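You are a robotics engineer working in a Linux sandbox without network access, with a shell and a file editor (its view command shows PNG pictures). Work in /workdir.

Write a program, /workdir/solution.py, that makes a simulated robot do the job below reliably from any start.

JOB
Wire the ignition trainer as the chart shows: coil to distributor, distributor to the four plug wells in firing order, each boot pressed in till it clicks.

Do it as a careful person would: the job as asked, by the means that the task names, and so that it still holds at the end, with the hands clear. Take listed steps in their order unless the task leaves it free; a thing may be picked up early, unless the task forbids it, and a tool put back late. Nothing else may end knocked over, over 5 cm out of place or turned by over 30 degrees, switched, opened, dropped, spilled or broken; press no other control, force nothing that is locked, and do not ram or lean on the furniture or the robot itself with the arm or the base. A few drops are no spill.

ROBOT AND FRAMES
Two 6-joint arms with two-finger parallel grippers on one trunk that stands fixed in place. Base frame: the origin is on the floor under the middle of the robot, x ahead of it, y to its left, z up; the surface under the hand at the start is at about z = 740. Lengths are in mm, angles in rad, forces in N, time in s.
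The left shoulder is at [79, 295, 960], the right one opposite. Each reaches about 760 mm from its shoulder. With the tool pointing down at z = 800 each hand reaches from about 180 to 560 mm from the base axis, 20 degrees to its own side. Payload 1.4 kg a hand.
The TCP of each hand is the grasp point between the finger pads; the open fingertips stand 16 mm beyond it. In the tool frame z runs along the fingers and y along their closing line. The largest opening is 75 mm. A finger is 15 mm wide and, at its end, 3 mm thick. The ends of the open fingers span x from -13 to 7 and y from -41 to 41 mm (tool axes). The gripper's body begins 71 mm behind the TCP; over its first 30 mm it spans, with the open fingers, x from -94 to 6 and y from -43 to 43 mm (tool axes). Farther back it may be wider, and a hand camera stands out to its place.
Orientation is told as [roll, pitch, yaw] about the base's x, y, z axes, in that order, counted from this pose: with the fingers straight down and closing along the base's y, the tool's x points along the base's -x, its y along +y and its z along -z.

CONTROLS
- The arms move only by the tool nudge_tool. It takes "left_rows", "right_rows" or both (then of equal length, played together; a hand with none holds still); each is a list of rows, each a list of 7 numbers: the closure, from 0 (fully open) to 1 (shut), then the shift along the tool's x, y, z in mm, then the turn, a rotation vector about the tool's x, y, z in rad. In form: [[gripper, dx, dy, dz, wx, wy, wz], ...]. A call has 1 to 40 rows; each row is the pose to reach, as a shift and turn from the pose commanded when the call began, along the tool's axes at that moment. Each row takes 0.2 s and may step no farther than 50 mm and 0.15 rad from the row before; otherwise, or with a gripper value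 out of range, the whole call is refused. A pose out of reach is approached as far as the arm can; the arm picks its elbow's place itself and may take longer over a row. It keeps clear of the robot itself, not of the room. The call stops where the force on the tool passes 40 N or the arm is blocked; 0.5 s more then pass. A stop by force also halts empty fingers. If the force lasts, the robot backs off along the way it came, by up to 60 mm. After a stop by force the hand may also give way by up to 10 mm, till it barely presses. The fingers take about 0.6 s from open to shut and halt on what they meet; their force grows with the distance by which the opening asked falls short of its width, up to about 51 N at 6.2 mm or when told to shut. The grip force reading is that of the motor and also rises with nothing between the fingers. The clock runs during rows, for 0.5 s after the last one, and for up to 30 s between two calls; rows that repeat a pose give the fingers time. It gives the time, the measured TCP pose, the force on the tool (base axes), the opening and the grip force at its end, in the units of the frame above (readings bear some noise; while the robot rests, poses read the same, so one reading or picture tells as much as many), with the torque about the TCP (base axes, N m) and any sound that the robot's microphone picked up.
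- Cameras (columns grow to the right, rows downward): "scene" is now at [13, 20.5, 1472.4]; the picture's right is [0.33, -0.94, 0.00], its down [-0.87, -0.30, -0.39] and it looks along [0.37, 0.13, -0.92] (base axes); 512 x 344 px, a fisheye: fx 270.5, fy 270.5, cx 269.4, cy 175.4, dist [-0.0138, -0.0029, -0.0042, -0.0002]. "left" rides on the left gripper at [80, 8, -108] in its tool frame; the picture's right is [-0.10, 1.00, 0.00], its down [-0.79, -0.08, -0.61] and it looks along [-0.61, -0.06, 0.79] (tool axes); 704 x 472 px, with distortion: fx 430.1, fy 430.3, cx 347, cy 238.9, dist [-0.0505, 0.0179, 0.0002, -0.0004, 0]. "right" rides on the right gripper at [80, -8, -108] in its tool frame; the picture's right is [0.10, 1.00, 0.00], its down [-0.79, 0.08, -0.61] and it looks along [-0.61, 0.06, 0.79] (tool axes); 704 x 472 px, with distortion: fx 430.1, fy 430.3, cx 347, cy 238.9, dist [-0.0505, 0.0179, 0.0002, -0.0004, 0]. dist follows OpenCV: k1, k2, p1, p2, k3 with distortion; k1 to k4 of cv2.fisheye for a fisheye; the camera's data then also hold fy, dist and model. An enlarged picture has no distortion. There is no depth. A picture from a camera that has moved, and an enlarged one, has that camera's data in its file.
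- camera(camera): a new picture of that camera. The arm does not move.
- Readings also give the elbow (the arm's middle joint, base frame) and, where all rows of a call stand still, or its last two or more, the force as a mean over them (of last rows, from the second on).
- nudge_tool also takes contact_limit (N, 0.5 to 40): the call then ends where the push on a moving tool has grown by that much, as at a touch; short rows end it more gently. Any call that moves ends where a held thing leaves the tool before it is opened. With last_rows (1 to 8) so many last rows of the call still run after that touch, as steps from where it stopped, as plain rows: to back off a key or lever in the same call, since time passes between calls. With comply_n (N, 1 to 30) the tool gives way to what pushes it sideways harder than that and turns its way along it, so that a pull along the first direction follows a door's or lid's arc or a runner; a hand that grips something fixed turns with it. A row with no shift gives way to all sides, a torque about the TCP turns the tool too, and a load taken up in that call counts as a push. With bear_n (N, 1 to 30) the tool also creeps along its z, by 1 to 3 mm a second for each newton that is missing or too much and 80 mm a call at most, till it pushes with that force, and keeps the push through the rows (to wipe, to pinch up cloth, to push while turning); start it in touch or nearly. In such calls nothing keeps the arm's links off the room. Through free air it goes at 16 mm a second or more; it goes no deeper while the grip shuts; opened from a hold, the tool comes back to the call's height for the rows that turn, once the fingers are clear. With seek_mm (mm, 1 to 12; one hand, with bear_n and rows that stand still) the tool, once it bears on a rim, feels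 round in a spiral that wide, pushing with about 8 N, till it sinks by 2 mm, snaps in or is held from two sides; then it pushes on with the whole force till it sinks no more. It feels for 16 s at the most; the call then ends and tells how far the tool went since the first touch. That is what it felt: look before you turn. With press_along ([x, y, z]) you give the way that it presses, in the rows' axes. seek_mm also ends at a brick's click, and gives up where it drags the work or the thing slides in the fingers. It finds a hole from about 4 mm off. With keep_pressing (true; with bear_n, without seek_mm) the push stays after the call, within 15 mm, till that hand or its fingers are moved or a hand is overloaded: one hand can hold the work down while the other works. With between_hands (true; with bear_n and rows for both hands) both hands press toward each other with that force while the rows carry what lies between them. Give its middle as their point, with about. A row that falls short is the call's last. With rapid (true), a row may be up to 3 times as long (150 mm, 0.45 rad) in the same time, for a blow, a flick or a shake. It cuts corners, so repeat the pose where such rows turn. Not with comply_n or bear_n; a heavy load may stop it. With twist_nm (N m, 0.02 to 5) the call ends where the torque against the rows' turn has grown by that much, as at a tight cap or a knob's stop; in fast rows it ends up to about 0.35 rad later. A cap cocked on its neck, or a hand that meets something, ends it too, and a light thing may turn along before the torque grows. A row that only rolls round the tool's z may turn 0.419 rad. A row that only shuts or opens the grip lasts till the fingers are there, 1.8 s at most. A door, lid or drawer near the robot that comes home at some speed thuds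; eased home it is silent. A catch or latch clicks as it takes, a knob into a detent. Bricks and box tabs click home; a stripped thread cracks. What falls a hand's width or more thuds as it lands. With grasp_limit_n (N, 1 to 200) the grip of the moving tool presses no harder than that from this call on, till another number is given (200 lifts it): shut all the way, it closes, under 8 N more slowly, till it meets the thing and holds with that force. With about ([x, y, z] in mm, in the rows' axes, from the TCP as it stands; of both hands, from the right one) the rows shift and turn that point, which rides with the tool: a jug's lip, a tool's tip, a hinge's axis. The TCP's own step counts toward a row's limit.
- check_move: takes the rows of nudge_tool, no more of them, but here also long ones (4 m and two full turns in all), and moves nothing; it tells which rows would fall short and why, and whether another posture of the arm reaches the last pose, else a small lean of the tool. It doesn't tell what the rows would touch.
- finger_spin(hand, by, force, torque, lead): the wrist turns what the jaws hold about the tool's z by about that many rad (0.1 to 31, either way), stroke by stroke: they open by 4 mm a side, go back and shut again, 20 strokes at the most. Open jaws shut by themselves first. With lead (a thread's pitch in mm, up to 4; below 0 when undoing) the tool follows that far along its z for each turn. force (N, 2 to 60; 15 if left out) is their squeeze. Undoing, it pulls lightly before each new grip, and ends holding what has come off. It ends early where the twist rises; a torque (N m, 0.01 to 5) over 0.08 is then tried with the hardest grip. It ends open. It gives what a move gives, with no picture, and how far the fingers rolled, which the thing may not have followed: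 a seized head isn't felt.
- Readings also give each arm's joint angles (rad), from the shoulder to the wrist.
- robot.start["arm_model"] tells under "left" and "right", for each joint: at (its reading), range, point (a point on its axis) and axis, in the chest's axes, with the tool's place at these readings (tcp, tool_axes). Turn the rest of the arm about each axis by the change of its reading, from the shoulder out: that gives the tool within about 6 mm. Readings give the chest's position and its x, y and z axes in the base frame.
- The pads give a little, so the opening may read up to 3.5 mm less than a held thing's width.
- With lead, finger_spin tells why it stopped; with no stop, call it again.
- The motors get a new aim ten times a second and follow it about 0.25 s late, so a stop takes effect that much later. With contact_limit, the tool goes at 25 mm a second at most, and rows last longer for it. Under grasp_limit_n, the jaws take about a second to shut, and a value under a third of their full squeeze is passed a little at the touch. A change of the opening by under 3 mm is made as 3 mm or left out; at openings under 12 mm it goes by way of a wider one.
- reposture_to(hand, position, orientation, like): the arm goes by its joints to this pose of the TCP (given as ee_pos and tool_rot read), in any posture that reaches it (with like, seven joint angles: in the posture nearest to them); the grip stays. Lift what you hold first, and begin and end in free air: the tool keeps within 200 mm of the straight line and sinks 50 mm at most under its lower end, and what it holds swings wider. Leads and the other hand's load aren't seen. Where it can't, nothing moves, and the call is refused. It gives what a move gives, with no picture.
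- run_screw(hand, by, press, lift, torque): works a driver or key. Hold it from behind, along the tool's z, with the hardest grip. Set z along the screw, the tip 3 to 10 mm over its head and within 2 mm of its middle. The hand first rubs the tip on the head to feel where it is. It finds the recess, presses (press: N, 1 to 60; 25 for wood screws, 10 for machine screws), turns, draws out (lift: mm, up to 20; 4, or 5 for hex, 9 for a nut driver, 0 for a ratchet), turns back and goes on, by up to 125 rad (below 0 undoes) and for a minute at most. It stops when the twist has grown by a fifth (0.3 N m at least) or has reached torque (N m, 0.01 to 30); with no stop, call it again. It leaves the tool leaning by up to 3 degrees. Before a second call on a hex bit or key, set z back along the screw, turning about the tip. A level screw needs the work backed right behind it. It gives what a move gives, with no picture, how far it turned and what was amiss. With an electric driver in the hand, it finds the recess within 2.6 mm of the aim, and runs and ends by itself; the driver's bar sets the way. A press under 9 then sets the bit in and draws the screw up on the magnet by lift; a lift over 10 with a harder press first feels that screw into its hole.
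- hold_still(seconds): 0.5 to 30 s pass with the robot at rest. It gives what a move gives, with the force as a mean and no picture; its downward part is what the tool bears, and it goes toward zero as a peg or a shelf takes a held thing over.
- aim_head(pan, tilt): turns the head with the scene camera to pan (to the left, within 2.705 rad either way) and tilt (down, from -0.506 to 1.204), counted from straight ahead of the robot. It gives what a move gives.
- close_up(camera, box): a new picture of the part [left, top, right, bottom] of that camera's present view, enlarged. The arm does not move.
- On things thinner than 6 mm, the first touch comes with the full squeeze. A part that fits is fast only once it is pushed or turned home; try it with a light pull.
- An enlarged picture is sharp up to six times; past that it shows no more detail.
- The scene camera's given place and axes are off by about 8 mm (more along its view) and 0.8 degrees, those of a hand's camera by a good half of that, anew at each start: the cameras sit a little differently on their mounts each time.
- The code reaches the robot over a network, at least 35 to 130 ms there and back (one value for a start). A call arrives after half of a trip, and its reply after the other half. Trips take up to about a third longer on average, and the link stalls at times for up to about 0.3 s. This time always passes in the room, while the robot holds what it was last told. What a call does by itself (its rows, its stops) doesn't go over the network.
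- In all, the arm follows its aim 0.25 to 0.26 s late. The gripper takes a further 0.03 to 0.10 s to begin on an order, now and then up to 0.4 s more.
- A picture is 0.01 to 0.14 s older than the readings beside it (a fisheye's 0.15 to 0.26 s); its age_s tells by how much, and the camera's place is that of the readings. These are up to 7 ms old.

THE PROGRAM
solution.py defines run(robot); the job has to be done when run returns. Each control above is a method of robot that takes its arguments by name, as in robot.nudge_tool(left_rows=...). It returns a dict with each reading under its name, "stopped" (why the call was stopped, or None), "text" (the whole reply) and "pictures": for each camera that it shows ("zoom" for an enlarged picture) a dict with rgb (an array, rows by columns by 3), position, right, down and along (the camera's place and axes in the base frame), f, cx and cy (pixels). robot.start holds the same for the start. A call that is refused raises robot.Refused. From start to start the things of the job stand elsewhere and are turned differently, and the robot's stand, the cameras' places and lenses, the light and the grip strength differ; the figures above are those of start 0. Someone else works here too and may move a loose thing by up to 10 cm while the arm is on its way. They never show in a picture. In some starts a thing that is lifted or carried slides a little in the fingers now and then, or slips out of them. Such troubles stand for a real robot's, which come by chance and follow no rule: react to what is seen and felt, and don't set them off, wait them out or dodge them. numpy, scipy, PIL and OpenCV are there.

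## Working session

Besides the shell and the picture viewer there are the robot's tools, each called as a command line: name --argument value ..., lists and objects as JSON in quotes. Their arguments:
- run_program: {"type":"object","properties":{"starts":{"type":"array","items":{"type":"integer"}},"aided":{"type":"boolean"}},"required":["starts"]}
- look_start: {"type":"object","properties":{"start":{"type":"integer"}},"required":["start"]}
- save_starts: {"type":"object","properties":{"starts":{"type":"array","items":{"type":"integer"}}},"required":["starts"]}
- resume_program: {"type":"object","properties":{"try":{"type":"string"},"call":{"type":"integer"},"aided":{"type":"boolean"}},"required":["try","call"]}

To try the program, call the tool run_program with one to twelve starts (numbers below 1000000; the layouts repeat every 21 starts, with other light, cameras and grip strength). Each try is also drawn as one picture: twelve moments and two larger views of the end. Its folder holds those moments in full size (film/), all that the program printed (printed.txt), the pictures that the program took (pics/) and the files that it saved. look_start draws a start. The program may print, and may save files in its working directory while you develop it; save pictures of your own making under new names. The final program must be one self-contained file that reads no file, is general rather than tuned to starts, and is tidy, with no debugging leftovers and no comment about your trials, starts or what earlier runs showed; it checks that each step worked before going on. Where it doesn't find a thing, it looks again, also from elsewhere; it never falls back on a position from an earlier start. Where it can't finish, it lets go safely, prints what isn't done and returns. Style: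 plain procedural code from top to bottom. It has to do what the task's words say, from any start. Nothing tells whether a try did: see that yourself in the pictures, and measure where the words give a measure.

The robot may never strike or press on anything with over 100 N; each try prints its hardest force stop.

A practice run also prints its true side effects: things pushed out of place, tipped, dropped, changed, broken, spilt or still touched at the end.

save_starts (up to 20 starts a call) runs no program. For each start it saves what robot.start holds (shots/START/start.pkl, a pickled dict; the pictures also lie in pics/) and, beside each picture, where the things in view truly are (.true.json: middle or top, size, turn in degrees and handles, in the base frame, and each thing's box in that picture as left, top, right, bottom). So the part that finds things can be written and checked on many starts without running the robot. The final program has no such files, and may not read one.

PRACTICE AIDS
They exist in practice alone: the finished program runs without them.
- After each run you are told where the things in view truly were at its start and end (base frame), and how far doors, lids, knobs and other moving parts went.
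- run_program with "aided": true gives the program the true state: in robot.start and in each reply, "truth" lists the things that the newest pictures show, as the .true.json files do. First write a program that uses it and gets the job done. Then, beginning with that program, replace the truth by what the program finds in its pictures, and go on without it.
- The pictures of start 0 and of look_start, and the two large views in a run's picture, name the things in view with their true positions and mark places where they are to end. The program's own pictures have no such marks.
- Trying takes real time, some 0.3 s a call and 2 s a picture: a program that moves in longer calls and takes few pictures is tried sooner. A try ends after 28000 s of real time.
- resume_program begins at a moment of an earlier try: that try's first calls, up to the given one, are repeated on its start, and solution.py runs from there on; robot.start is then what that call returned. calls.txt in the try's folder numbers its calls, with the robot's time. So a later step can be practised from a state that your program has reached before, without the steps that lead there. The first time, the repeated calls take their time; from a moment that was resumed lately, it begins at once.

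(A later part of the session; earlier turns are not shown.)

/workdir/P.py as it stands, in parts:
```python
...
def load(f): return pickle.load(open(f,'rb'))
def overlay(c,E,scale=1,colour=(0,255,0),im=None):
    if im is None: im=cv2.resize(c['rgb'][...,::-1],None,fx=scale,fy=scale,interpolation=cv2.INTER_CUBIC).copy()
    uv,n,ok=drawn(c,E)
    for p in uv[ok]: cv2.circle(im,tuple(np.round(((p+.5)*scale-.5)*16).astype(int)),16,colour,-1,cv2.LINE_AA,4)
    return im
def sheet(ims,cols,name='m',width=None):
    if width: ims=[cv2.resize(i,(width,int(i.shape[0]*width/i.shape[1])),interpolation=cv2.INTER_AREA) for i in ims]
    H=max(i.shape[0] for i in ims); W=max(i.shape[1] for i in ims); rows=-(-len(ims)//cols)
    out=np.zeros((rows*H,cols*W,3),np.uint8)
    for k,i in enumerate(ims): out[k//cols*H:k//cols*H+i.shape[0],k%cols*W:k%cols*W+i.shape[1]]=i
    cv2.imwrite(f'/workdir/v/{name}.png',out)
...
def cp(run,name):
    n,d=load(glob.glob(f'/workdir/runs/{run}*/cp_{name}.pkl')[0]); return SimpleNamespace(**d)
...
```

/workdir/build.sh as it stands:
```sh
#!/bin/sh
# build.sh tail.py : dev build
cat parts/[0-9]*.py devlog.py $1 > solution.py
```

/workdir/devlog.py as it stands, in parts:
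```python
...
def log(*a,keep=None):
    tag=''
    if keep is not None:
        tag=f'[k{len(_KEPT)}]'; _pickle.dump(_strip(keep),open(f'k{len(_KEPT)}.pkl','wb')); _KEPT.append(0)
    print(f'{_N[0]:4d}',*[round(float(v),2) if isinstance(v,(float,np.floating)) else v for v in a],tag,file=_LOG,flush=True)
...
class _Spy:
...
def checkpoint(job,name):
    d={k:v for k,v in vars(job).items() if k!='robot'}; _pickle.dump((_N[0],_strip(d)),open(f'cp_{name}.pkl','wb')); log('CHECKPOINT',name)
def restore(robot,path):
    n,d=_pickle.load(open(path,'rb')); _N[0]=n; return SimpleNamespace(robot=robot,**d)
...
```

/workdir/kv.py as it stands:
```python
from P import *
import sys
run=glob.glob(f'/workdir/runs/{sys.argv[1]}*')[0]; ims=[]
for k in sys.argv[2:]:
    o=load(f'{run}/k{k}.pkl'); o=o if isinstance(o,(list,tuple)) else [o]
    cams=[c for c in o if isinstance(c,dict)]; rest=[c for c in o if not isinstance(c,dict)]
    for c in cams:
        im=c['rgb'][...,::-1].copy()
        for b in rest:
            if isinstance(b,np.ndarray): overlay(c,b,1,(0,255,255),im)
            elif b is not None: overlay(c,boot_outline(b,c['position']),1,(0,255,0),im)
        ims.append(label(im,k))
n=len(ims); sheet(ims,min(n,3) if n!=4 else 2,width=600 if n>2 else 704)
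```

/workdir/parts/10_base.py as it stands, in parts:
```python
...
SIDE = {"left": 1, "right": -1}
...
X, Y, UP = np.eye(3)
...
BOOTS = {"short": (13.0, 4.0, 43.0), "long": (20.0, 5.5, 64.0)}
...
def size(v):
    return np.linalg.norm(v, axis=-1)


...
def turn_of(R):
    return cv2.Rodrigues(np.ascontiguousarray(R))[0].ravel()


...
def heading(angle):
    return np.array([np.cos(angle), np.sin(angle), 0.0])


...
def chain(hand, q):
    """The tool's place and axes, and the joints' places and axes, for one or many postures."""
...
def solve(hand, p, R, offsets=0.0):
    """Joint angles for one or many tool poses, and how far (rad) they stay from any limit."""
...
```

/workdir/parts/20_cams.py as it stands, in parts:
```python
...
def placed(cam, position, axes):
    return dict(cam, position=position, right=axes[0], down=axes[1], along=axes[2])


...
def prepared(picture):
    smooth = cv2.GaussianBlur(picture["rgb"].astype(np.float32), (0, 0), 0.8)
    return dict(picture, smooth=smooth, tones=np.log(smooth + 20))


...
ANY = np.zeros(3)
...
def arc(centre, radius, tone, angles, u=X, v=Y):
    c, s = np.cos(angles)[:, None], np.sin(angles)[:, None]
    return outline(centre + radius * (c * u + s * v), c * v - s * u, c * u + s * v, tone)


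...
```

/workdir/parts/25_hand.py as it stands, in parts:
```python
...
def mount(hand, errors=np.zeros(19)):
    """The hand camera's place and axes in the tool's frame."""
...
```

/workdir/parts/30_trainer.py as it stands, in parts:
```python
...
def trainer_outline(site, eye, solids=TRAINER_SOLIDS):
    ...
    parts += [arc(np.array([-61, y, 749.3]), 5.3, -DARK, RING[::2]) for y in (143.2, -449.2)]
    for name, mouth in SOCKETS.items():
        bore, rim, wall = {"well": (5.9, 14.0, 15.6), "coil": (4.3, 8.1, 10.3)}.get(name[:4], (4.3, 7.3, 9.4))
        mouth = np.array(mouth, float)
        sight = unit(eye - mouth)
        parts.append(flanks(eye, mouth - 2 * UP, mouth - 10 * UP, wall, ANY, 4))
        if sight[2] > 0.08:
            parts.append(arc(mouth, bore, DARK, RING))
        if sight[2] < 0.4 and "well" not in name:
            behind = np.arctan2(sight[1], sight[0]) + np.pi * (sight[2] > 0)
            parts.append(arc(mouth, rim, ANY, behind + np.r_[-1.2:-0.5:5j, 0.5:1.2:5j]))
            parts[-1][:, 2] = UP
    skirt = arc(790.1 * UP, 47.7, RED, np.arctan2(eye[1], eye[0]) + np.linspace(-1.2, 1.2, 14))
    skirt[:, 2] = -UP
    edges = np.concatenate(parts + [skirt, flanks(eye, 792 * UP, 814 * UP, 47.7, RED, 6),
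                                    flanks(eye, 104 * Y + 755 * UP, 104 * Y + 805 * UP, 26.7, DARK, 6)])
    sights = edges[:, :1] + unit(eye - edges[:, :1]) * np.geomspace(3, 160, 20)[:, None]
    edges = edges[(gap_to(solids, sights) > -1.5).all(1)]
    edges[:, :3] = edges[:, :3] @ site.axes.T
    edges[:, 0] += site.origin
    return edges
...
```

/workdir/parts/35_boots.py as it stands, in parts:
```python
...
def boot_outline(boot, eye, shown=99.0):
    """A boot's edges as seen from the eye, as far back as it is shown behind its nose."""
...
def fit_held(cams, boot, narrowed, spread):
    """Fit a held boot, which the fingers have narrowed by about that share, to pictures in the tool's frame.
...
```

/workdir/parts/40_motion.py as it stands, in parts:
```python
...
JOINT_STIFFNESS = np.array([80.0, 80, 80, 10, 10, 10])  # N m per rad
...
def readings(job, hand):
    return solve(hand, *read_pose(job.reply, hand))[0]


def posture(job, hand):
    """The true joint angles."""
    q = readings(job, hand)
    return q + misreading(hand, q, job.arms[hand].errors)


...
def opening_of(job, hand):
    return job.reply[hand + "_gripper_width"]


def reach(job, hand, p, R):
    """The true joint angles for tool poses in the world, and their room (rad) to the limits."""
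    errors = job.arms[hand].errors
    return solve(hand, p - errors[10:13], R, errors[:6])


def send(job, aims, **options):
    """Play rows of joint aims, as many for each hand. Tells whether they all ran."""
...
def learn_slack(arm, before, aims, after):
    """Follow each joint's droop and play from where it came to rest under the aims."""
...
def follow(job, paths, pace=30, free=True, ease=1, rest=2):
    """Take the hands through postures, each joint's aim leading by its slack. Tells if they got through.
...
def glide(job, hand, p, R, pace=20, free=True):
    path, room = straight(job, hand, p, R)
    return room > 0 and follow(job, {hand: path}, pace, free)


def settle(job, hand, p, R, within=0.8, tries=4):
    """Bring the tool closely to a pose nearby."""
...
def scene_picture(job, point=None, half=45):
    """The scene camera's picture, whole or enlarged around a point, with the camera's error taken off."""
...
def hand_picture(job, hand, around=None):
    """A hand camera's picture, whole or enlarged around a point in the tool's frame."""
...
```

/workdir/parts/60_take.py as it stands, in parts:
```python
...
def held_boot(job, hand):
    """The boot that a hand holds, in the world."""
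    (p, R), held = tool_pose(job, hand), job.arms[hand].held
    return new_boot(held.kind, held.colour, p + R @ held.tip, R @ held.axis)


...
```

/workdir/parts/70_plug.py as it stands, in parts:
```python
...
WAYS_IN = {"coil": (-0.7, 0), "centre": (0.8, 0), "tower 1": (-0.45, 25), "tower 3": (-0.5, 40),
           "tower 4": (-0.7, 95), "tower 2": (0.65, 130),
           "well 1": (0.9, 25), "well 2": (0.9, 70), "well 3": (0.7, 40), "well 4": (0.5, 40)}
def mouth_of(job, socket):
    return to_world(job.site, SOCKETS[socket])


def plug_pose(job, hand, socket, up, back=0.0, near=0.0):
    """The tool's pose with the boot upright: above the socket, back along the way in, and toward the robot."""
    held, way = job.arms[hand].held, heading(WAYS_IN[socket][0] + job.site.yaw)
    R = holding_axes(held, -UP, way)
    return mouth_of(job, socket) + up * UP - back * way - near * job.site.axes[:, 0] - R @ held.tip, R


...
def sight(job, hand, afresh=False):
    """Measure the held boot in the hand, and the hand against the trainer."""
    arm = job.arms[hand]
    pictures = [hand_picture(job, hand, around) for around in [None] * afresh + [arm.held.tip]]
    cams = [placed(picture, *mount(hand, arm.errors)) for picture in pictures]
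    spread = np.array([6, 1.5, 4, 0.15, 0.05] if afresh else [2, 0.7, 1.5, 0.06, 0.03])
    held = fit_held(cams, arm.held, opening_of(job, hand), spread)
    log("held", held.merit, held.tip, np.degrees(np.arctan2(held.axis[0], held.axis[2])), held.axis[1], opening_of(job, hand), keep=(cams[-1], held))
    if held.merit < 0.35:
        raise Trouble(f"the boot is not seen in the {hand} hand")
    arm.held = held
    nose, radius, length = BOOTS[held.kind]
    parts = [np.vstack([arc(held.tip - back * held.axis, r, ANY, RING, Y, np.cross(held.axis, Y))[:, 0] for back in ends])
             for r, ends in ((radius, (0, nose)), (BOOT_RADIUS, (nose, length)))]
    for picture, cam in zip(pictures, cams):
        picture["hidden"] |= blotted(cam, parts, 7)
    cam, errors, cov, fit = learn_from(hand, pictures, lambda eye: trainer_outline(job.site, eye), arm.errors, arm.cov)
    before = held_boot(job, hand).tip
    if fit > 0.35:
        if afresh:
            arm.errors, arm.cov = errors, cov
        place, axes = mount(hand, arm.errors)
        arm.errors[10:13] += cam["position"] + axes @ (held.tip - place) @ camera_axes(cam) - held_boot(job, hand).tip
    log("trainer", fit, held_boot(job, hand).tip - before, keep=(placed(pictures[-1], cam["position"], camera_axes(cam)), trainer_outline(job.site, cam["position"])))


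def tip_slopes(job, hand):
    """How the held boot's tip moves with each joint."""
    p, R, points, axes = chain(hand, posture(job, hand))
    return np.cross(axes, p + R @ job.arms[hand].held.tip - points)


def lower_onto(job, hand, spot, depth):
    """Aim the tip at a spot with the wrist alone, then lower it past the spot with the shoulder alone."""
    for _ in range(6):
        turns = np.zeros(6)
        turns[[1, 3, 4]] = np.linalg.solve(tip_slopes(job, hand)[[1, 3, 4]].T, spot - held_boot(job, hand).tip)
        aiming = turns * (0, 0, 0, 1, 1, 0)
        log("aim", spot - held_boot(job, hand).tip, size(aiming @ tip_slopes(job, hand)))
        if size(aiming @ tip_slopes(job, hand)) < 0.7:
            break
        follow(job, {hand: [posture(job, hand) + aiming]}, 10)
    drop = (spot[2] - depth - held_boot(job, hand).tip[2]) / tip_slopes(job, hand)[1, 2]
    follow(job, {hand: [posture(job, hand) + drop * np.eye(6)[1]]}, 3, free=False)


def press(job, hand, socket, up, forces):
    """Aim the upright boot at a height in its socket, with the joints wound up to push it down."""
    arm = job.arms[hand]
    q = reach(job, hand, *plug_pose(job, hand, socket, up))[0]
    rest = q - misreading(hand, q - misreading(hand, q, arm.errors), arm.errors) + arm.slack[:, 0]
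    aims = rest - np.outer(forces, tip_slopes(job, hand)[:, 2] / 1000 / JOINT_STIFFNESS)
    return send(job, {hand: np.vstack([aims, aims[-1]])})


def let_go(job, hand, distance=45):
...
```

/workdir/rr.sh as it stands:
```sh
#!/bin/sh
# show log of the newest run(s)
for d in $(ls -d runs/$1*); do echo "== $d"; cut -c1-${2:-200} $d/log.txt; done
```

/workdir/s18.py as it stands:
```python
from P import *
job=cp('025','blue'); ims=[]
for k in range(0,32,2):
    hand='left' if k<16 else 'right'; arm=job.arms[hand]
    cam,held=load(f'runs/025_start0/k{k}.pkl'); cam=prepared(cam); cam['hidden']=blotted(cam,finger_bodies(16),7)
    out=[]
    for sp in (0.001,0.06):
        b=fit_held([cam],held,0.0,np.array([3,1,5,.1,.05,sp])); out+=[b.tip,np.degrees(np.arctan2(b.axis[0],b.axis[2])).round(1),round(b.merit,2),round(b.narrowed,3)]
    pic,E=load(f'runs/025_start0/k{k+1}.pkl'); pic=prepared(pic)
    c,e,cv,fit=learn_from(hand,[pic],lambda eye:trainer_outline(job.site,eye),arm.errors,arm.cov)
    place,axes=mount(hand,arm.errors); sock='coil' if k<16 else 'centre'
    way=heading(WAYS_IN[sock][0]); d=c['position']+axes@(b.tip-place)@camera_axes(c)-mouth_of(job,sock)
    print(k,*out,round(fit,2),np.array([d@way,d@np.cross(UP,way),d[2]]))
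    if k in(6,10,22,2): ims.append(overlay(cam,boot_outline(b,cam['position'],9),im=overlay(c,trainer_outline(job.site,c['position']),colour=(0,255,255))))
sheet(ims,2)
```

View /workdir/v/m.png

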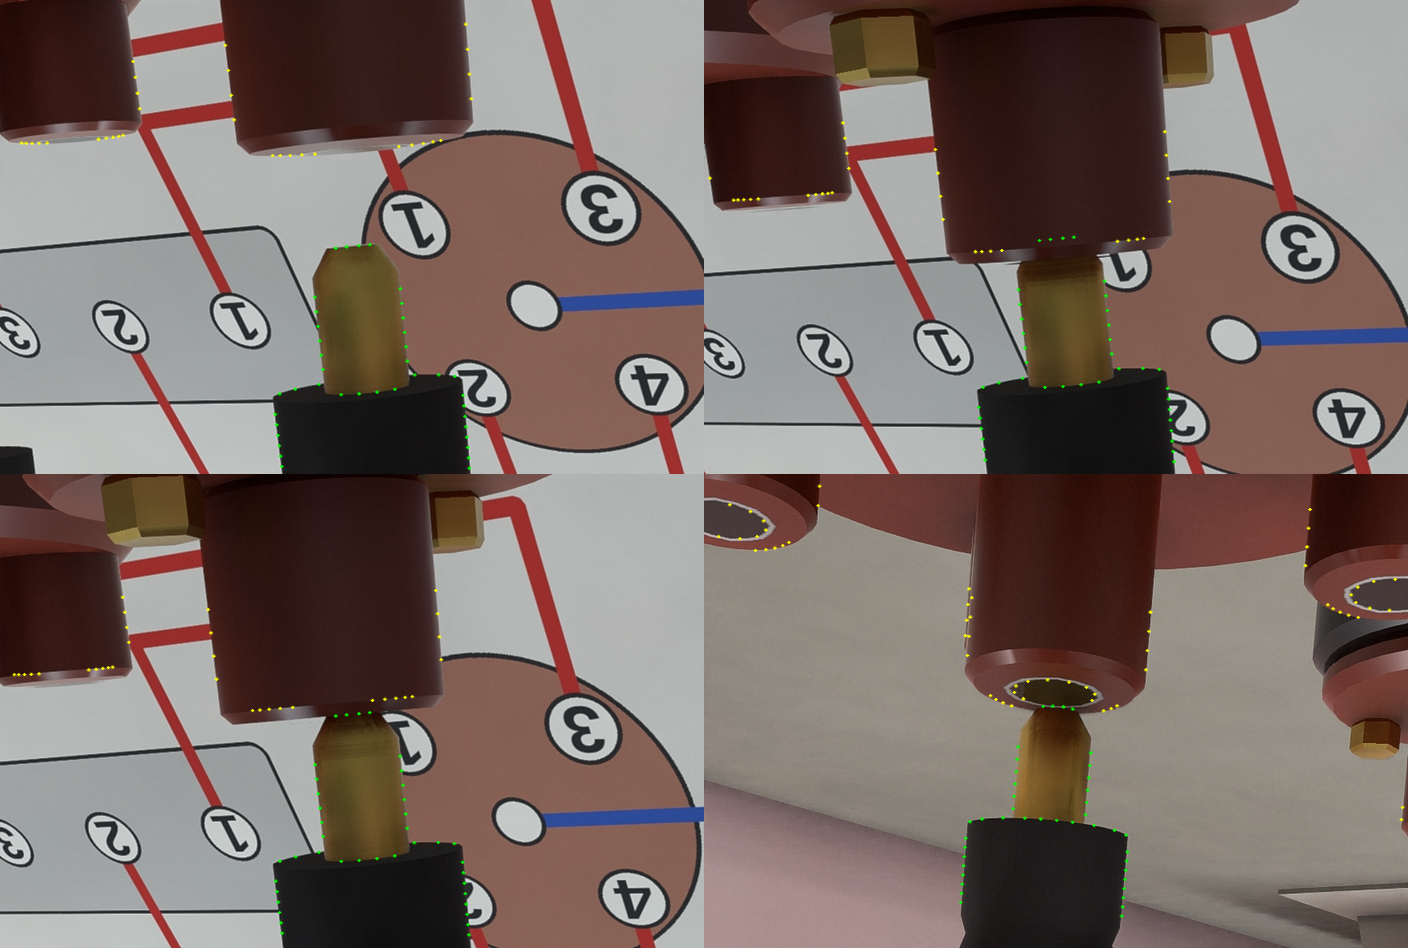

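```bash
cd /workdir; python - <<'E'
s=open('parts/30_trainer.py').read()
old=s[s.index('        if sight[2] < 0.4 and'):s.index('    skirt = arc(')]
new='''        if sight[2] < 0.4 and "well" not in name:
            angles = np.arctan2(sight[1], sight[0]) + np.r_[-1.2:-0.5:5j, 0.5:1.2:5j]
            parts += [arc(mouth, rim, ANY, angles + np.pi * (sight[2] > 0)), arc(mouth - 1.2 * UP, wall, ANY, angles[::2])]
            parts[-2][:, 2] = parts[-1][:, 2] = UP
'''
s=s.replace(old,new)
open('parts/30_trainer.py','w').write(s)
E
cat >> s18.py <<'E'
ims=[]
for name,hand,k in (('d','right',7),('1','left',14),('2','left',20),('3','right',26)):
    job=cp('022','both'+name); arm=job.arms[hand]; cam=placed(prepared(load(f'runs/022_start0/k{k}.pkl')),*mount(hand,arm.errors))
    b=fit_held([cam],arm.held,0.1,np.array([6,1.5,8,.1,.05,.15])); print(hand,b.tip,np.degrees(np.arctan2(b.axis[0],b.axis[2])).round(1),round(b.merit,2),round(b.narrowed,2),arm.held.tip,opening_of(job,hand))
    ims.append(overlay(cam,boot_outline(b,cam['position'],9),2)[100:700,400:1000])
sheet(ims,4,width=400)
E
python s18.py; grep -n "at grip\|opening\|final" runs/022_start0/log.txt
```

```text
0 [28.26 -0.26 24.02] 69.1 0.79 0.0 [29.25 -0.07 22.12] 69.0 0.88 0.016 0.88 [-7.45 -1.69 23.54]
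2 [29.21 -0.04 21.98] 68.9 0.86 -0.0 [29.04 -0.06 22.32] 69.0 0.87 -0.004 0.95 [ 4.42 -1.63  8.39]
4 [28.99 -0.17 22.38] 69.0 0.83 -0.0 [28.94 -0.16 22.49] 69.0 0.84 -0.003 0.88 [ 2.45 -0.18  4.97]
6 [29.12 -0.02 22.23] 68.4 0.72 0.0 [29.32  0.01 21.84] 68.4 0.72 0.004 0.75 [ 0.34 -0.25 -1.51]
8 [29.02 -0.07 22.42] 68.4 0.82 -0.0 [29.03 -0.08 22.4 ] 68.4 0.82 0.001 0.87 [1.3  1.15 5.05]
10 [29.01 -0.07 22.42] 68.4 0.85 -0.0 [28.66 -0.12 23.12] 68.4 0.86 -0.008 0.74 [0.56 1.72 0.01]
12 [29.03 -0.06 22.4 ] 68.4 0.83 -0.0 [28.97 -0.07 22.51] 68.4 0.84 -0.002 0.87 [ 0.83 -0.38  2.83]
14 [28.86 -0.11 22.73] 68.4 0.88 -0.0 [28.84 -0.11 22.78] 68.4 0.89 -0.001 0.82 [-0.47  1.08  0.01]
16 [26.43  0.05 37.33] 58.2 0.91 0.0 [26.74 -0.02 36.42] 57.8 0.9 0.007 0.93 [12.01 -3.96 14.6 ]
18 [26.43  0.14 37.32] 58.2 0.93 0.0 [26.72  0.1  36.46] 57.7 0.92 0.006 0.56 [ 6.59 -0.65  7.94]
20 [26.38  0.2  37.33] 58.1 0.9 0.0 [26.66  0.17 36.52] 57.7 0.9 0.006 0.77 [ 6.03 -0.72  2.92]
22 [26.34  0.25 37.41] 58.1 0.87 0.0 [27.14  0.16 35.52] 57.9 0.87 0.013 0.76 [5.86 0.88 0.11]
24 [26.5   0.26 37.21] 58.5 0.89 0.0 [27.1   0.16 35.57] 57.8 0.9 0.013 0.77 [ 6.75 -0.63  0.12]
26 [26.48  0.36 37.21] 58.4 0.9 0.0 [27.07  0.27 35.6 ] 57.8 0.9 0.012 0.77 [ 6.83 -0.36  0.1 ]
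28 [26.46  0.39 37.25] 58.4 0.91 0.0 [27.06  0.3  35.66] 57.9 0.9 0.012 0.77 [ 6.43 -0.14  0.11]
30 [26.49  0.39 37.22] 58.6 0.9 0.0 [27.14  0.29 35.46] 57.9 0.9 0.013 0.76 [ 6.47 -0.15  0.13]
right [28.5   0.26 18.17] 59.2 0.91 0.35 [25.33 -0.   20.47] 10.2
left [24.91 -0.31 20.72] 60.8 0.86 0.35 [24.5   0.   22.08] 10.5
left [22.67 -0.09 22.13] 58.8 0.89 0.38 [23.89 -0.   21.28] 10.5
right [31.81  0.47 24.81] 60.6 0.76 0.41 [32.99  0.   25.32] 10.5
3:  43 at grip [ 1.18 -0.63 -3.23] [-0. -0.  0.] 
4:  44 opening 10.5 50.8 
17:  60 final 0.93 [324.93  -0.92 861.17] [-0.13 -0.46 -0.88] 
18:  62 at grip [0.71 1.13 0.43] [-0.01 -0.    0.  ] 
19:  63 opening 10.2 50.9 
24:  81 at grip [ 0.45  0.16 -1.66] [ 0. -0.  0.] 
25:  82 opening 10.5 50.8 
36:  96 final 0.95 [325.29   2.14 856.67] [-0.07  0.28 -0.96] 
37:  98 at grip [ 1.52 -1.53 -1.15] [0. 0. 0.] 
38:  99 opening 10.5 50.9 
43: 117 at grip [ 0.64 -0.98 -2.03] [ 0. -0. -0.] 
44: 118 opening 10.5 50.7 
53: 130 final 0.95 [321.19  12.29 865.32] [-0.01  0.12 -0.99] 
54: 133 at grip [ 1.93  0.31 -0.13] [-0.    0.01  0.  ] 
55: 134 opening 10.5 51.2 
60: 152 at grip [  2.09   0.02 -11.61] [0.   0.01 0.01] 
61: 153 opening 10.5 51.0 
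70: 166 final 0.89 [325.3  -13.22 860.98] [ 0.03  0.03 -1.  ] 
71: 169 at grip [ 0.79 -0.11  0.15] [0. 0. 0.] 
72: 170 opening 10.5 50.9 
```

View /workdir/v/m.png

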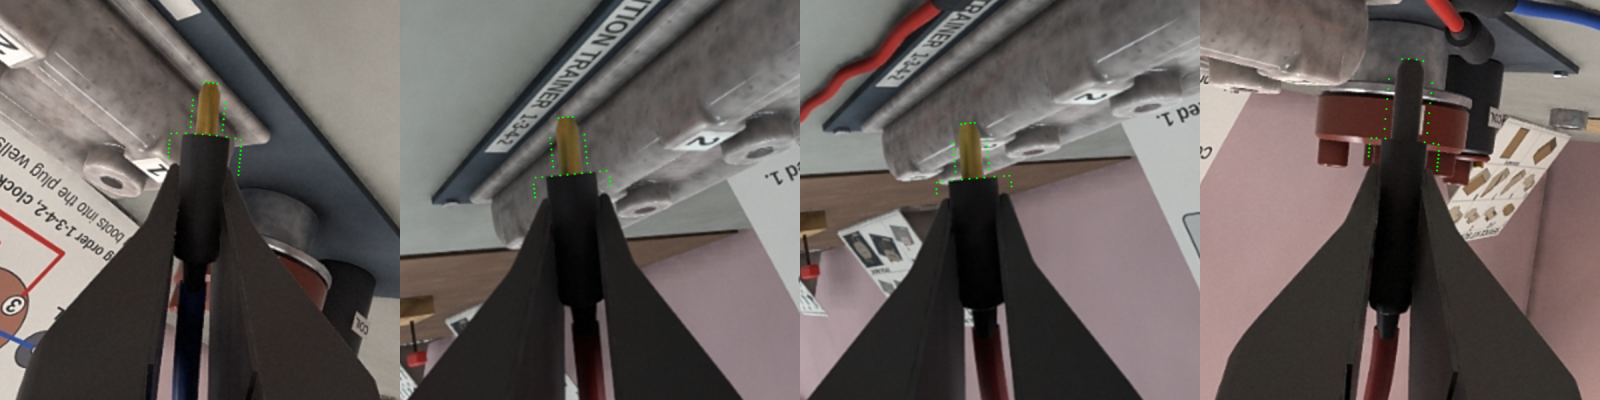

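```bash
cd /workdir; python - <<'E'
s=open('parts/70_plug.py').read()
old=s[s.index('    spread = np.array([6, 1.5'):s.index('    log("held"')]
s=s.replace(old,'''    spread = np.array([6, 1.5, 7, 0.15, 0.05, 0.08] if afresh else [2, 0.7, 2, 0.06, 0.03, 0.02])
    held = fit_held(cams, arm.held, np.clip((16 - opening_of(job, hand)) / 16, 0, 1), spread)
''').replace('held.axis[1], opening_of','held.axis[1], held.narrowed, opening_of')
open('parts/70_plug.py','w').write(s)
E
cat > t8.py <<'E'

def main(robot):
    robot=_Spy(robot); job=restore(robot,'/workdir/runs/022_start0/cp_bothd.pkl'); job.reply=robot.start
    sockets={'left':'coil','right':'centre'}; paths={}
    for hand, socket in sockets.items():
        back = WAYS_IN[socket][1]
        stops = [plug_pose(job, hand, socket, 55, back, max(110 - back, 20)), plug_pose(job, hand, socket, 28, back)]
        q=[posture(job,hand)]+[reach(job, hand, *stop)[0] for stop in stops]
        paths[hand]=np.vstack([np.linspace(q[0],q[1],5)[1:],np.linspace(q[1],q[2],4)[1:]])
    for k in range(7):
        follow(job, {hand: path[k:k + 1] for hand, path in paths.items()}, 20, ease=2)
        out=[]
        for hand in SIDE:
            arm=job.arms[hand]; cam=placed(hand_picture(job,hand),*mount(hand,arm.errors))
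            b=fit_held([cam],arm.held,np.clip((16 - opening_of(job, hand)) / 16, 0, 1),np.array([6,1.5,8,.1,.05,.1]))
            out+=[b.tip,np.degrees(np.arctan2(b.axis[0],b.axis[2])),b.narrowed,opening_of(job,hand),job.reply[hand+'_contact_force']]
        A,B=(held_boot(job,h) for h in SIDE)
        log(*out,size(A.back-B.back),A.back,B.back,keep=scene_picture(job,(A.back+B.back)/2,70))
E
./build.sh t8.py
```

```text
(no output)
```

resume_program --try "022_start0" --call 64

```text
start 0: the program ran to its end; ended at 163 s after 28 calls; force stops 0; side effects: ig coil a is still touched; ig coil b is still touched; picture: runs/026_start0/film.png
truly, at the start (base frame, mm): blue coil lead middle [303.0, 210.0, 745.0]; short boot middle [275.0, 355.0, 749.0], turned 11.0 degrees; short boot middle [331.0, 65.0, 749.0], turned -170.0 degrees; shortest red lead middle [343.0, -200.0, 745.0]; short boot middle [338.0, -33.0, 749.0], turned 3.0 degrees; long boot middle [350.0, -378.0, 749.0], turned -178.0 degrees; short red lead middle [272.0, 0.0, 747.0]; short boot middle [202.0, 198.0, 749.0], turned 13.0 degrees; long boot middle [298.0, -220.0, 749.0], turned -180.0 degrees; long red lead middle [251.0, -10.0, 744.0]; short boot middle [246.0, 262.0, 749.0], turned 2.0 degrees; long boot middle [255.0, -293.0, 749.0], turned -179.0 degrees; longest red lead middle [216.0, 82.0, 744.0]; short boot middle [220.0, 404.0, 749.0], turned 144.0 degrees; long boot middle [212.0, -251.0, 749.0], turned -1.0 degrees; wiring chart middle [676.0, 24.0, 873.0], turned -102.0 degrees
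truly, at the end (base frame, mm): blue coil lead middle [455.0, 227.0, 967.0]; short boot middle [441.0, 278.0, 888.0], turned -25.0 degrees; short boot middle [454.0, 179.0, 883.0], turned -127.0 degrees; shortest red lead middle [343.0, -200.0, 745.0]; short boot middle [338.0, -33.0, 749.0], turned 3.0 degrees; short red lead middle [272.0, 0.0, 747.0]; short boot middle [202.0, 198.0, 749.0], turned 13.0 degrees; long boot middle [298.0, -220.0, 749.0], turned -180.0 degrees; long red lead middle [251.0, -10.0, 744.0]; short boot middle [246.0, 262.0, 749.0], turned 2.0 degrees; longest red lead middle [216.0, 82.0, 744.0]; short boot middle [220.0, 404.0, 749.0], turned 144.0 degrees; long boot middle [212.0, -251.0, 749.0], turned -1.0 degrees; wiring chart middle [676.0, 24.0, 873.0], turned -102.0 degrees; idler pulley middle [475.0, 685.0, 752.0], turned -90.0 degrees; oil seal carton middle [375.0, 682.0, 749.0], turned -95.0 degrees
```

```bash
cd /workdir; ./rr.sh 026 260; python kv.py 026 0 2 3 4 5 6
```

```text
== runs/026_start0
  68 [29.32 -0.06 22.31] 68.39 0.35 10.2 [-0.6, -0.1, -1.2] [29.01 -1.22 30.37] 54.88 0.38 9.9 [0.9, 1.3, -1.0] 200.1 [369.77 213.9  966.05] [331.04  40.64 873.72] [k0]
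  72 [29.45 -0.07 21.98] 68.78 0.35 10.2 [-1.0, 0.8, -0.9] [28.57 -1.01 31.44] 54.94 0.39 9.9 [-0.8, -1.6, 0.1] 164.01 [365.86 239.1  952.41] [338.56  87.05 897.32] [k1]
  76 [29.41 -0.13 21.93] 69.05 0.36 10.2 [-1.3, -0.2, 0.8] [28.64 -0.87 32.05] 56.61 0.38 9.9 [-0.3, 0.9, 0.5] 135.46 [357.08 261.46 945.07] [339.81 129.72 918.69] [k2]
  80 [29.55 -0.1  21.48] 69.66 0.36 10.2 [0.9, 0.9, 0.0] [27.98 -0.85 33.28] 56.0 0.37 9.9 [0.8, -0.3, -0.7] 106.81 [338.44 278.9  940.78] [339.42 172.16 944.4 ] [k3]
  84 [29.44 -0.1  21.73] 69.54 0.36 10.2 [0.0, -0.3, -1.6] [28.07 -0.85 33.14] 56.15 0.37 9.9 [0.7, 0.4, 0.3] 106.26 [372.83 283.29 934.99] [376.35 177.17 939.01] [k4]
  88 [29.37 -0.13 21.94] 69.27 0.36 10.2 [-0.7, -0.6, -1.3] [28.09 -0.82 33.08] 56.04 0.37 9.9 [-0.5, 0.4, 0.5] 106.33 [411.47 282.09 928.03] [412.29 175.78 929.65] [k5]
  92 [29.35 -0.12 22.02] 69.04 0.36 10.2 [-2.1, -0.8, 0.1] [27.85 -0.33 33.5 ] 56.32 0.04 15.3 [-1.3, -2.6, -1.1] 106.9 [446.52 278.58 911.12] [448.67 171.86 916.9 ] [k6]
```

View /workdir/v/m.png

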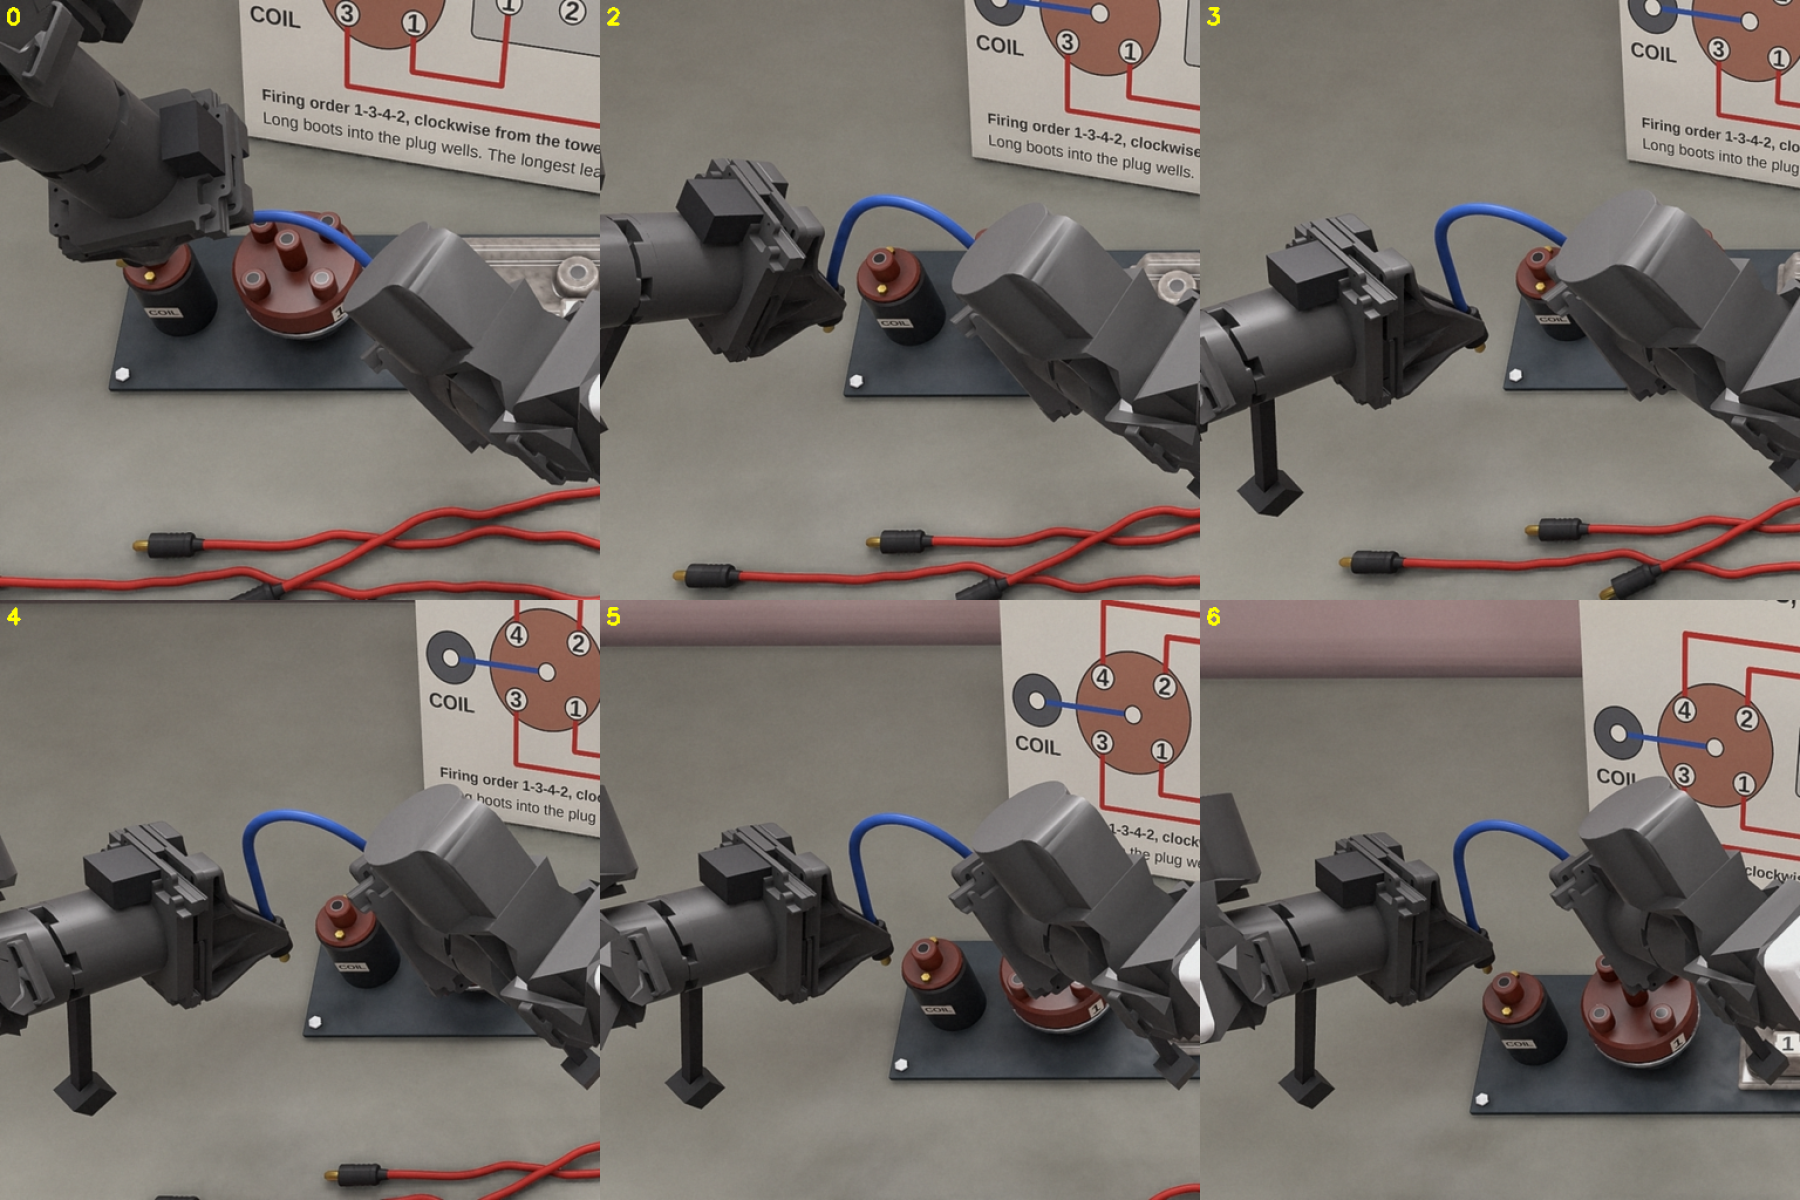

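```bash
cd /workdir; python - <<'E'
s=open('parts/70_plug.py').read()
old=s[s.index('def lower_onto'):s.index('def press')]
s=s.replace(old,'''def turn_joints(job, hand, turns, free=True):
    """Turn some joints by a little, while the aims of the others stay as they are."""
    arm, before = job.arms[hand], readings(job, hand)
    count = int(np.ceil(np.abs(turns).max() / 0.012))
    rows = before + arm.slack[:, 0] + np.minimum(np.arange(1, count + 4) / count, 1)[:, None] * turns
    rows[:-1] += arm.slack[:, 1] * np.sign(turns)
    rows = np.where(turns == 0, arm.aim, rows)
    if send(job, {hand: rows}) and free:
        learn_slack(arm, before, rows, readings(job, hand))


def move_tip(job, hand, height, free=True):
    """Raise or lower the held boot's tip with the shoulder alone."""
    rise = height - held_boot(job, hand).tip[2]
    turn_joints(job, hand, np.eye(6)[1] * rise / tip_slopes(job, hand)[1, 2], free)


def aim_tip(job, hand, spot):
    """Turn the wrist till the shoulder alone can lower the tip onto the spot. Tells by how much it was off."""
    misses = []
    for _ in range(5):
        slopes, tip = tip_slopes(job, hand), held_boot(job, hand).tip
        turns = np.r_[0, 0, 0, np.linalg.solve(slopes[[1, 3, 4]].T, spot - tip)[1:], 0]
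        misses.append(size(turns @ slopes))
        turns[np.abs(turns) < 0.0016] = 0
        if tip[2] + turns @ slopes[:, 2] < spot[2] + 2:
            move_tip(job, hand, spot[2] + 5 - turns @ slopes[:, 2])
        elif misses[-1] > 0.65:
            turn_joints(job, hand, turns)
        else:
            break
    log("aim", np.array(misses))
    return misses[0]


''')
open('parts/70_plug.py','w').write(s)
E
cat > t7.py <<'E'

def where(job,hand,socket,tag):
    b=held_boot(job,hand); way=heading(WAYS_IN[socket][0]+job.site.yaw); d=b.tip-mouth_of(job,socket)
    log(tag,'range,lat,up',np.array([d@way,d@np.cross(UP,way),d[2]]),'tilt',np.degrees([b.axis@way,b.axis@np.cross(UP,way)]),'F',job.reply[hand+'_contact_force'],job.reply['time'])
def plug(job,hand,socket):
    way=heading(WAYS_IN[socket][0]+job.site.yaw); nose=BOOTS[job.arms[hand].held.kind][0]; mouth=mouth_of(job,socket)
    sight(job,hand,True); where(job,hand,socket,'ready')
    glide(job,hand,*plug_pose(job,hand,socket,20)); glide(job,hand,*plug_pose(job,hand,socket,9),10)
    sight(job,hand,True); where(job,hand,socket,'hover')
    settle(job,hand,*plug_pose(job,hand,socket,6,-1.5),1.5,2)
    for k in range(6):
        for _ in range(3):
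            if aim_tip(job,hand,mouth)<1.2 and _: break
            sight(job,hand); where(job,hand,socket,'low')
        move_tip(job,hand,mouth[2]-7,False); where(job,hand,socket,'lowered')
        sight(job,hand); where(job,hand,socket,'seen')
        d=held_boot(job,hand).tip-mouth_of(job,socket)
        if d[2]<-0.9 and size(d[:2])<4: break
    else: return
    checkpoint(job,'in'+socket[0]+socket[-1])
    job.clicked=False; last=0
    for F in (4,8,12,15,18,21):
        ok=press(job,hand,socket,-min(nose,6+F*0.8),np.linspace(last,F,4)[1:]); last=F; where(job,hand,socket,f'F{F}')
        if job.clicked or not ok: break
    sight(job,hand); where(job,hand,socket,'seated')
    let_go(job,hand); job.seated[socket]=True
E
cat > t9.py <<'E'
def main(robot):
    robot=_Spy(robot); job=restore(robot,'/workdir/runs/024_start0/cp_ready.pkl'); job.reply=robot.start
    plug(job,'left','coil'); plug(job,'right','centre'); checkpoint(job,'blue')
E
./build.sh "t7.py t9.py"
```

```text
(no output)
```

resume_program --try "024_start0" --call 66

```text
start 0: the program ran to its end; ended at 207 s after 49 calls; force stops 0; side effects: none; picture: runs/027_start0/film.png
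truly, at the start (base frame, mm): blue coil lead middle [303.0, 210.0, 745.0]; short boot middle [275.0, 355.0, 749.0], turned 11.0 degrees; short boot middle [331.0, 65.0, 749.0], turned -170.0 degrees; shortest red lead middle [343.0, -200.0, 745.0]; short boot middle [338.0, -33.0, 749.0], turned 3.0 degrees; long boot middle [350.0, -378.0, 749.0], turned -178.0 degrees; short red lead middle [272.0, 0.0, 747.0]; short boot middle [202.0, 198.0, 749.0], turned 13.0 degrees; long boot middle [298.0, -220.0, 749.0], turned -180.0 degrees; long red lead middle [251.0, -10.0, 744.0]; short boot middle [246.0, 262.0, 749.0], turned 2.0 degrees; long boot middle [255.0, -293.0, 749.0], turned -179.0 degrees; longest red lead middle [216.0, 82.0, 744.0]; short boot middle [220.0, 404.0, 749.0], turned 144.0 degrees; long boot middle [212.0, -251.0, 749.0], turned -1.0 degrees; wiring chart middle [676.0, 24.0, 873.0], turned -102.0 degrees
truly, at the end (base frame, mm): blue coil lead middle [449.0, 229.0, 937.0]; short boot middle [445.0, 277.0, 851.0], turned -25.0 degrees; short boot middle [446.0, 173.0, 861.0], turned -125.0 degrees; shortest red lead middle [343.0, -200.0, 745.0]; short boot middle [338.0, -33.0, 749.0], turned 3.0 degrees; short red lead middle [272.0, 0.0, 747.0]; short boot middle [202.0, 198.0, 749.0], turned 13.0 degrees; long boot middle [298.0, -220.0, 749.0], turned -180.0 degrees; long red lead middle [251.0, -10.0, 744.0]; short boot middle [246.0, 262.0, 749.0], turned 2.0 degrees; long boot middle [255.0, -293.0, 749.0], turned -179.0 degrees; longest red lead middle [216.0, 82.0, 744.0]; short boot middle [220.0, 404.0, 749.0], turned 144.0 degrees; long boot middle [212.0, -251.0, 749.0], turned -1.0 degrees; wiring chart middle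 [676.0, 24.0, 873.0], turned -102.0 degrees; oil seal carton middle [375.0, 682.0, 749.0], turned -95.0 degrees
```

```bash
cd /workdir; ./rr.sh 027 220
```

```text
== runs/027_start0
  68 held 0.88 [29.26 -0.07 22.11] 69.05 -0.0 0.02 15.6 [k0]
  68 trainer 0.8 [-0.97  1.24  0.5 ] [k1]
  68 ready range,lat,up [-8.81 -1.31 23.19] tilt [-9.1  -0.57] F [0.2, 0.3, 0.0] 153.5 
  72 held 0.87 [29.05 -0.11 22.29] 69.03 -0.0 -0.0 16.3 [k2]
  72 trainer 0.8 [ 0.16 -0.7   0.78] [k3]
  72 hover range,lat,up [-0.35 -0.07  9.16] tilt [-0.11 -0.03] F [1.0, 0.7, 0.0] 157.6 
  75 aim [1.01 0.8  0.15] 
  76 held 0.82 [28.96 -0.11 22.46] 68.96 -0.0 -0.0 16.3 [k4]
  76 trainer 0.86 [ 1.01 -0.61 -0.24] [k5]
  76 low range,lat,up [2.27 1.69 5.03] tilt [-0.03  0.06] F [-0.8, 1.0, -0.5] 162.3 
  81 aim [3.24 1.6  0.94 1.98 2.09] 
  82 held 0.84 [28.97 -0.08 22.43] 68.98 -0.0 -0.0 16.3 [k6]
  82 trainer 0.95 [ 0.1  -0.26 -0.06] [k7]
  82 low range,lat,up [1.79 2.99 6.36] tilt [-0.17  0.36] F [0.2, -0.6, -0.6] 169.7 
  84 aim [2.29 1.33 0.54] 
  85 held 0.81 [28.93 -0.15 22.53] 69.14 -0.0 -0.01 16.3 [k8]
  85 trainer 0.86 [ 0.22 -0.39 -0.27] [k9]
  85 low range,lat,up [1.35 1.2  5.41] tilt [-0.54 -0.13] F [1.3, 0.5, -0.2] 172.8 
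  86 lowered range,lat,up [ 1.77 -0.7  -1.84] tilt [-0.77 -0.88] F [0.1, 1.5, -0.9] 174.9 
  87 held 0.75 [28.91 -0.06 22.65] 68.28 -0.0 -0.0 16.3 [k10]
  87 trainer 0.72 [-0.12  0.51  0.45] [k11]
  87 seen range,lat,up [ 1.47 -0.29 -1.42] tilt [ 0.09 -0.73] F [0.1, 1.5, -0.9] 174.9 
  87 CHECKPOINT incl 
  88 F4 range,lat,up [ 1.42  0.52 -4.71] tilt [0.4 0.2] F [0.8, 0.0, 6.8] 176.7 
  89 F8 range,lat,up [ 0.38  1.13 -9.23] tilt [0.24 0.05] F [0.8, 0.6, 7.7] 178.0 
  90 F12 range,lat,up [ -0.45  -0.42 -11.6 ] tilt [-0.09 -0.18] F [-1.4, 0.1, 11.7] 179.4 
  91 F15 range,lat,up [ -0.98   0.16 -13.14] tilt [-0.25 -0.34] F [0.3, -1.2, 15.6] 180.8 
  92   ! nudge_tool None ['heard: snap'] 
  92 F18 range,lat,up [ -2.6   -1.5  -19.36] tilt [-1.02 -0.61] F [2.0, -1.0, 14.6] 182.1 
  93 held 0.47 [28.22  0.04 22.41] 67.53 0.0 -0.0 16.3 [k12]
  93 trainer 0.62 [0.68 1.1  4.23] [k13]
  93 seated range,lat,up [ -2.74  -0.12 -14.4 ] tilt [-0.27 -0.36] F [2.0, -1.0, 14.6] 182.1 
  98 held 0.94 [26.62  0.05 36.81] 58.01 -0.01 0.01 15.3 [k14]
  98 trainer 0.72 [ 0.79 -1.06 -3.01] [k15]
  98 ready range,lat,up [12.49 -3.64 14.45] tilt [ 1.85 -0.72] F [-0.1, -1.2, -1.1] 187.3 
 102 held 0.92 [26.49  0.13 37.16] 58.24 -0.01 0.0 15.3 [k16]
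 102 trainer 0.8 [-0.89  0.33 -0.16] [k17]
 102 hover range,lat,up [ 0.75  1.43 12.09] tilt [ 0.01 -0.18] F [-0.7, -1.7, -0.5] 190.5 
 104 aim [0.99 0.3 ] 
 105 held 0.9 [26.64  0.16 36.68] 58.02 -0.01 0.01 15.3 [k18]
 105 trainer 0.83 [ 0.02 -0.37  0.11] [k19]
 105 low range,lat,up [ 0.45 -0.29  5.88] tilt [ 0.24 -0.1 ] F [0.0, 0.5, 0.5] 194.0 
 106 aim [1.17 0.28] 
 107 lowered range,lat,up [-0.62 -0.23 -2.92] tilt [-0.45 -0.04] F [-4.6, -5.9, 1.6] 197.2 
 108 held 0.79 [27.84  0.14 34.53] 59.84 -0.01 0.01 15.3 [k20]
 108 trainer 0.79 [0.08 0.23 0.7 ] [k21]
 108 seen range,lat,up [-2.86 -0.16 -2.08] tilt [-2.27  0.06] F [-4.6, -5.9, 1.6] 197.2 
 108 CHECKPOINT ince 
 109 F4 range,lat,up [-2.57  0.51 -7.14] tilt [-0.94  0.04] F [-0.7, -0.9, 5.2] 199.0 
 110 F8 range,lat,up [ -3.21   1.01 -10.69] tilt [-0.99  0.11] F [-0.9, -1.4, 9.5] 200.4 
 111   ! nudge_tool stopped in row 4 (right hand): the arm was blocked; the commanded pose is now the measured one ['stops so far: 1', 'stopped in row 4 (right hand): the arm was blocked; the commanded pose is now the me
 111 F12 range,lat,up [-1.47 -0.11 -8.43] tilt [-0.19  0.04] F [-1.1, -1.6, 2.0] 202.3 
 112 held 0.68 [28.89  0.24 32.53] 61.8 -0.0 0.02 15.3 [k22]
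 112 trainer 0.79 [-0.08 -0.3  -0.04] [k23]
 112 seated range,lat,up [-3.99 -0.15 -8.37] tilt [-2.15  0.35] F [-1.1, -1.6, 2.0] 202.3 
 113   ! nudge_tool None ['stops so far: 1'] 
 114   ! nudge_tool None ['stops so far: 1'] 
 115   ! nudge_tool None ['stops so far: 1'] 
 115 CHECKPOINT blue 
```

```bash
cd /workdir; grep -n "blocked" runs/027_start0/log.txt | cut -c1-600; tail -22 runs/027_start0/calls.txt | cut -c1-250; cat > s19.py <<'E'
from P import *
for name,hand,socket in (('incl','left','coil'),('ince','right','centre')):
    job=cp('027',name); q=reach(job,hand,*plug_pose(job,hand,socket,-10))[0]; p,R=chain(hand,q)[:2]; print(q,tip_slopes(job,hand)[:,2])
    for F in (8,12,15,18,21):
        dq=-F*tip_slopes(job,hand)[:,2]/1000/JOINT_STIFFNESS; p2,R2=chain(hand,q+dq)[:2]
        print(F,dq,size(p2-p).round(1),size(turn_of(R.T@R2)).round(3))
E
python s19.py; grep -il blocked runs/*/printed.txt runs/*/log.txt
```

```text
51: 111   ! nudge_tool stopped in row 4 (right hand): the arm was blocked; the commanded pose is now the measured one ['stops so far: 1', 'stopped in row 4 (right hand): the arm was blocked; the commanded pose is now the measured one'] 
94 184.0 s nudge_tool
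95 185.6 s nudge_tool
96 187.3 s nudge_tool
97 187.4 s camera
98 187.4 s close_up
99 189.1 s nudge_tool
100 190.5 s nudge_tool
101 190.5 s camera
102 190.6 s close_up
103 192.6 s nudge_tool
104 194.0 s nudge_tool
105 194.0 s close_up
106 195.7 s nudge_tool
107 197.2 s nudge_tool
108 197.3 s close_up
109 199.0 s nudge_tool
110 200.4 s nudge_tool
111 202.3 s nudge_tool
112 202.3 s close_up
113 203.5 s nudge_tool
114 205.1 s nudge_tool
115 206.8 s nudge_tool
[-0.27  0.22  2.55 -0.59  0.7  -0.49] [   0.   -349.22 -298.12 -145.01  -69.91    0.92]
8 [-0.    0.03  0.03  0.12  0.06 -0.  ] 48.3 0.189
12 [-0.    0.05  0.04  0.17  0.08 -0.  ] 72.5 0.283
15 [-0.    0.07  0.06  0.22  0.1  -0.  ] 90.7 0.354
18 [-0.    0.08  0.07  0.26  0.13 -0.  ] 108.8 0.424
21 [-0.    0.09  0.08  0.3   0.15 -0.  ] 126.8 0.495
[ 0.92  0.69  1.66 -0.25  1.67  0.07] [   0.   -581.81 -416.9  -192.59    7.52    0.67]
8 [-0.    0.06  0.04  0.15 -0.01 -0.  ] 87.0 0.254
12 [-0.    0.09  0.06  0.23 -0.01 -0.  ] 129.0 0.381
15 [-0.    0.11  0.08  0.29 -0.01 -0.  ] 159.8 0.476
18 [-0.    0.13  0.09  0.35 -0.01 -0.  ] 189.8 0.572
21 [-0.    0.15  0.11  0.4  -0.02 -0.  ] 219.0 0.667
runs/010_start1/log.txt
runs/027_start0/log.txt
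```

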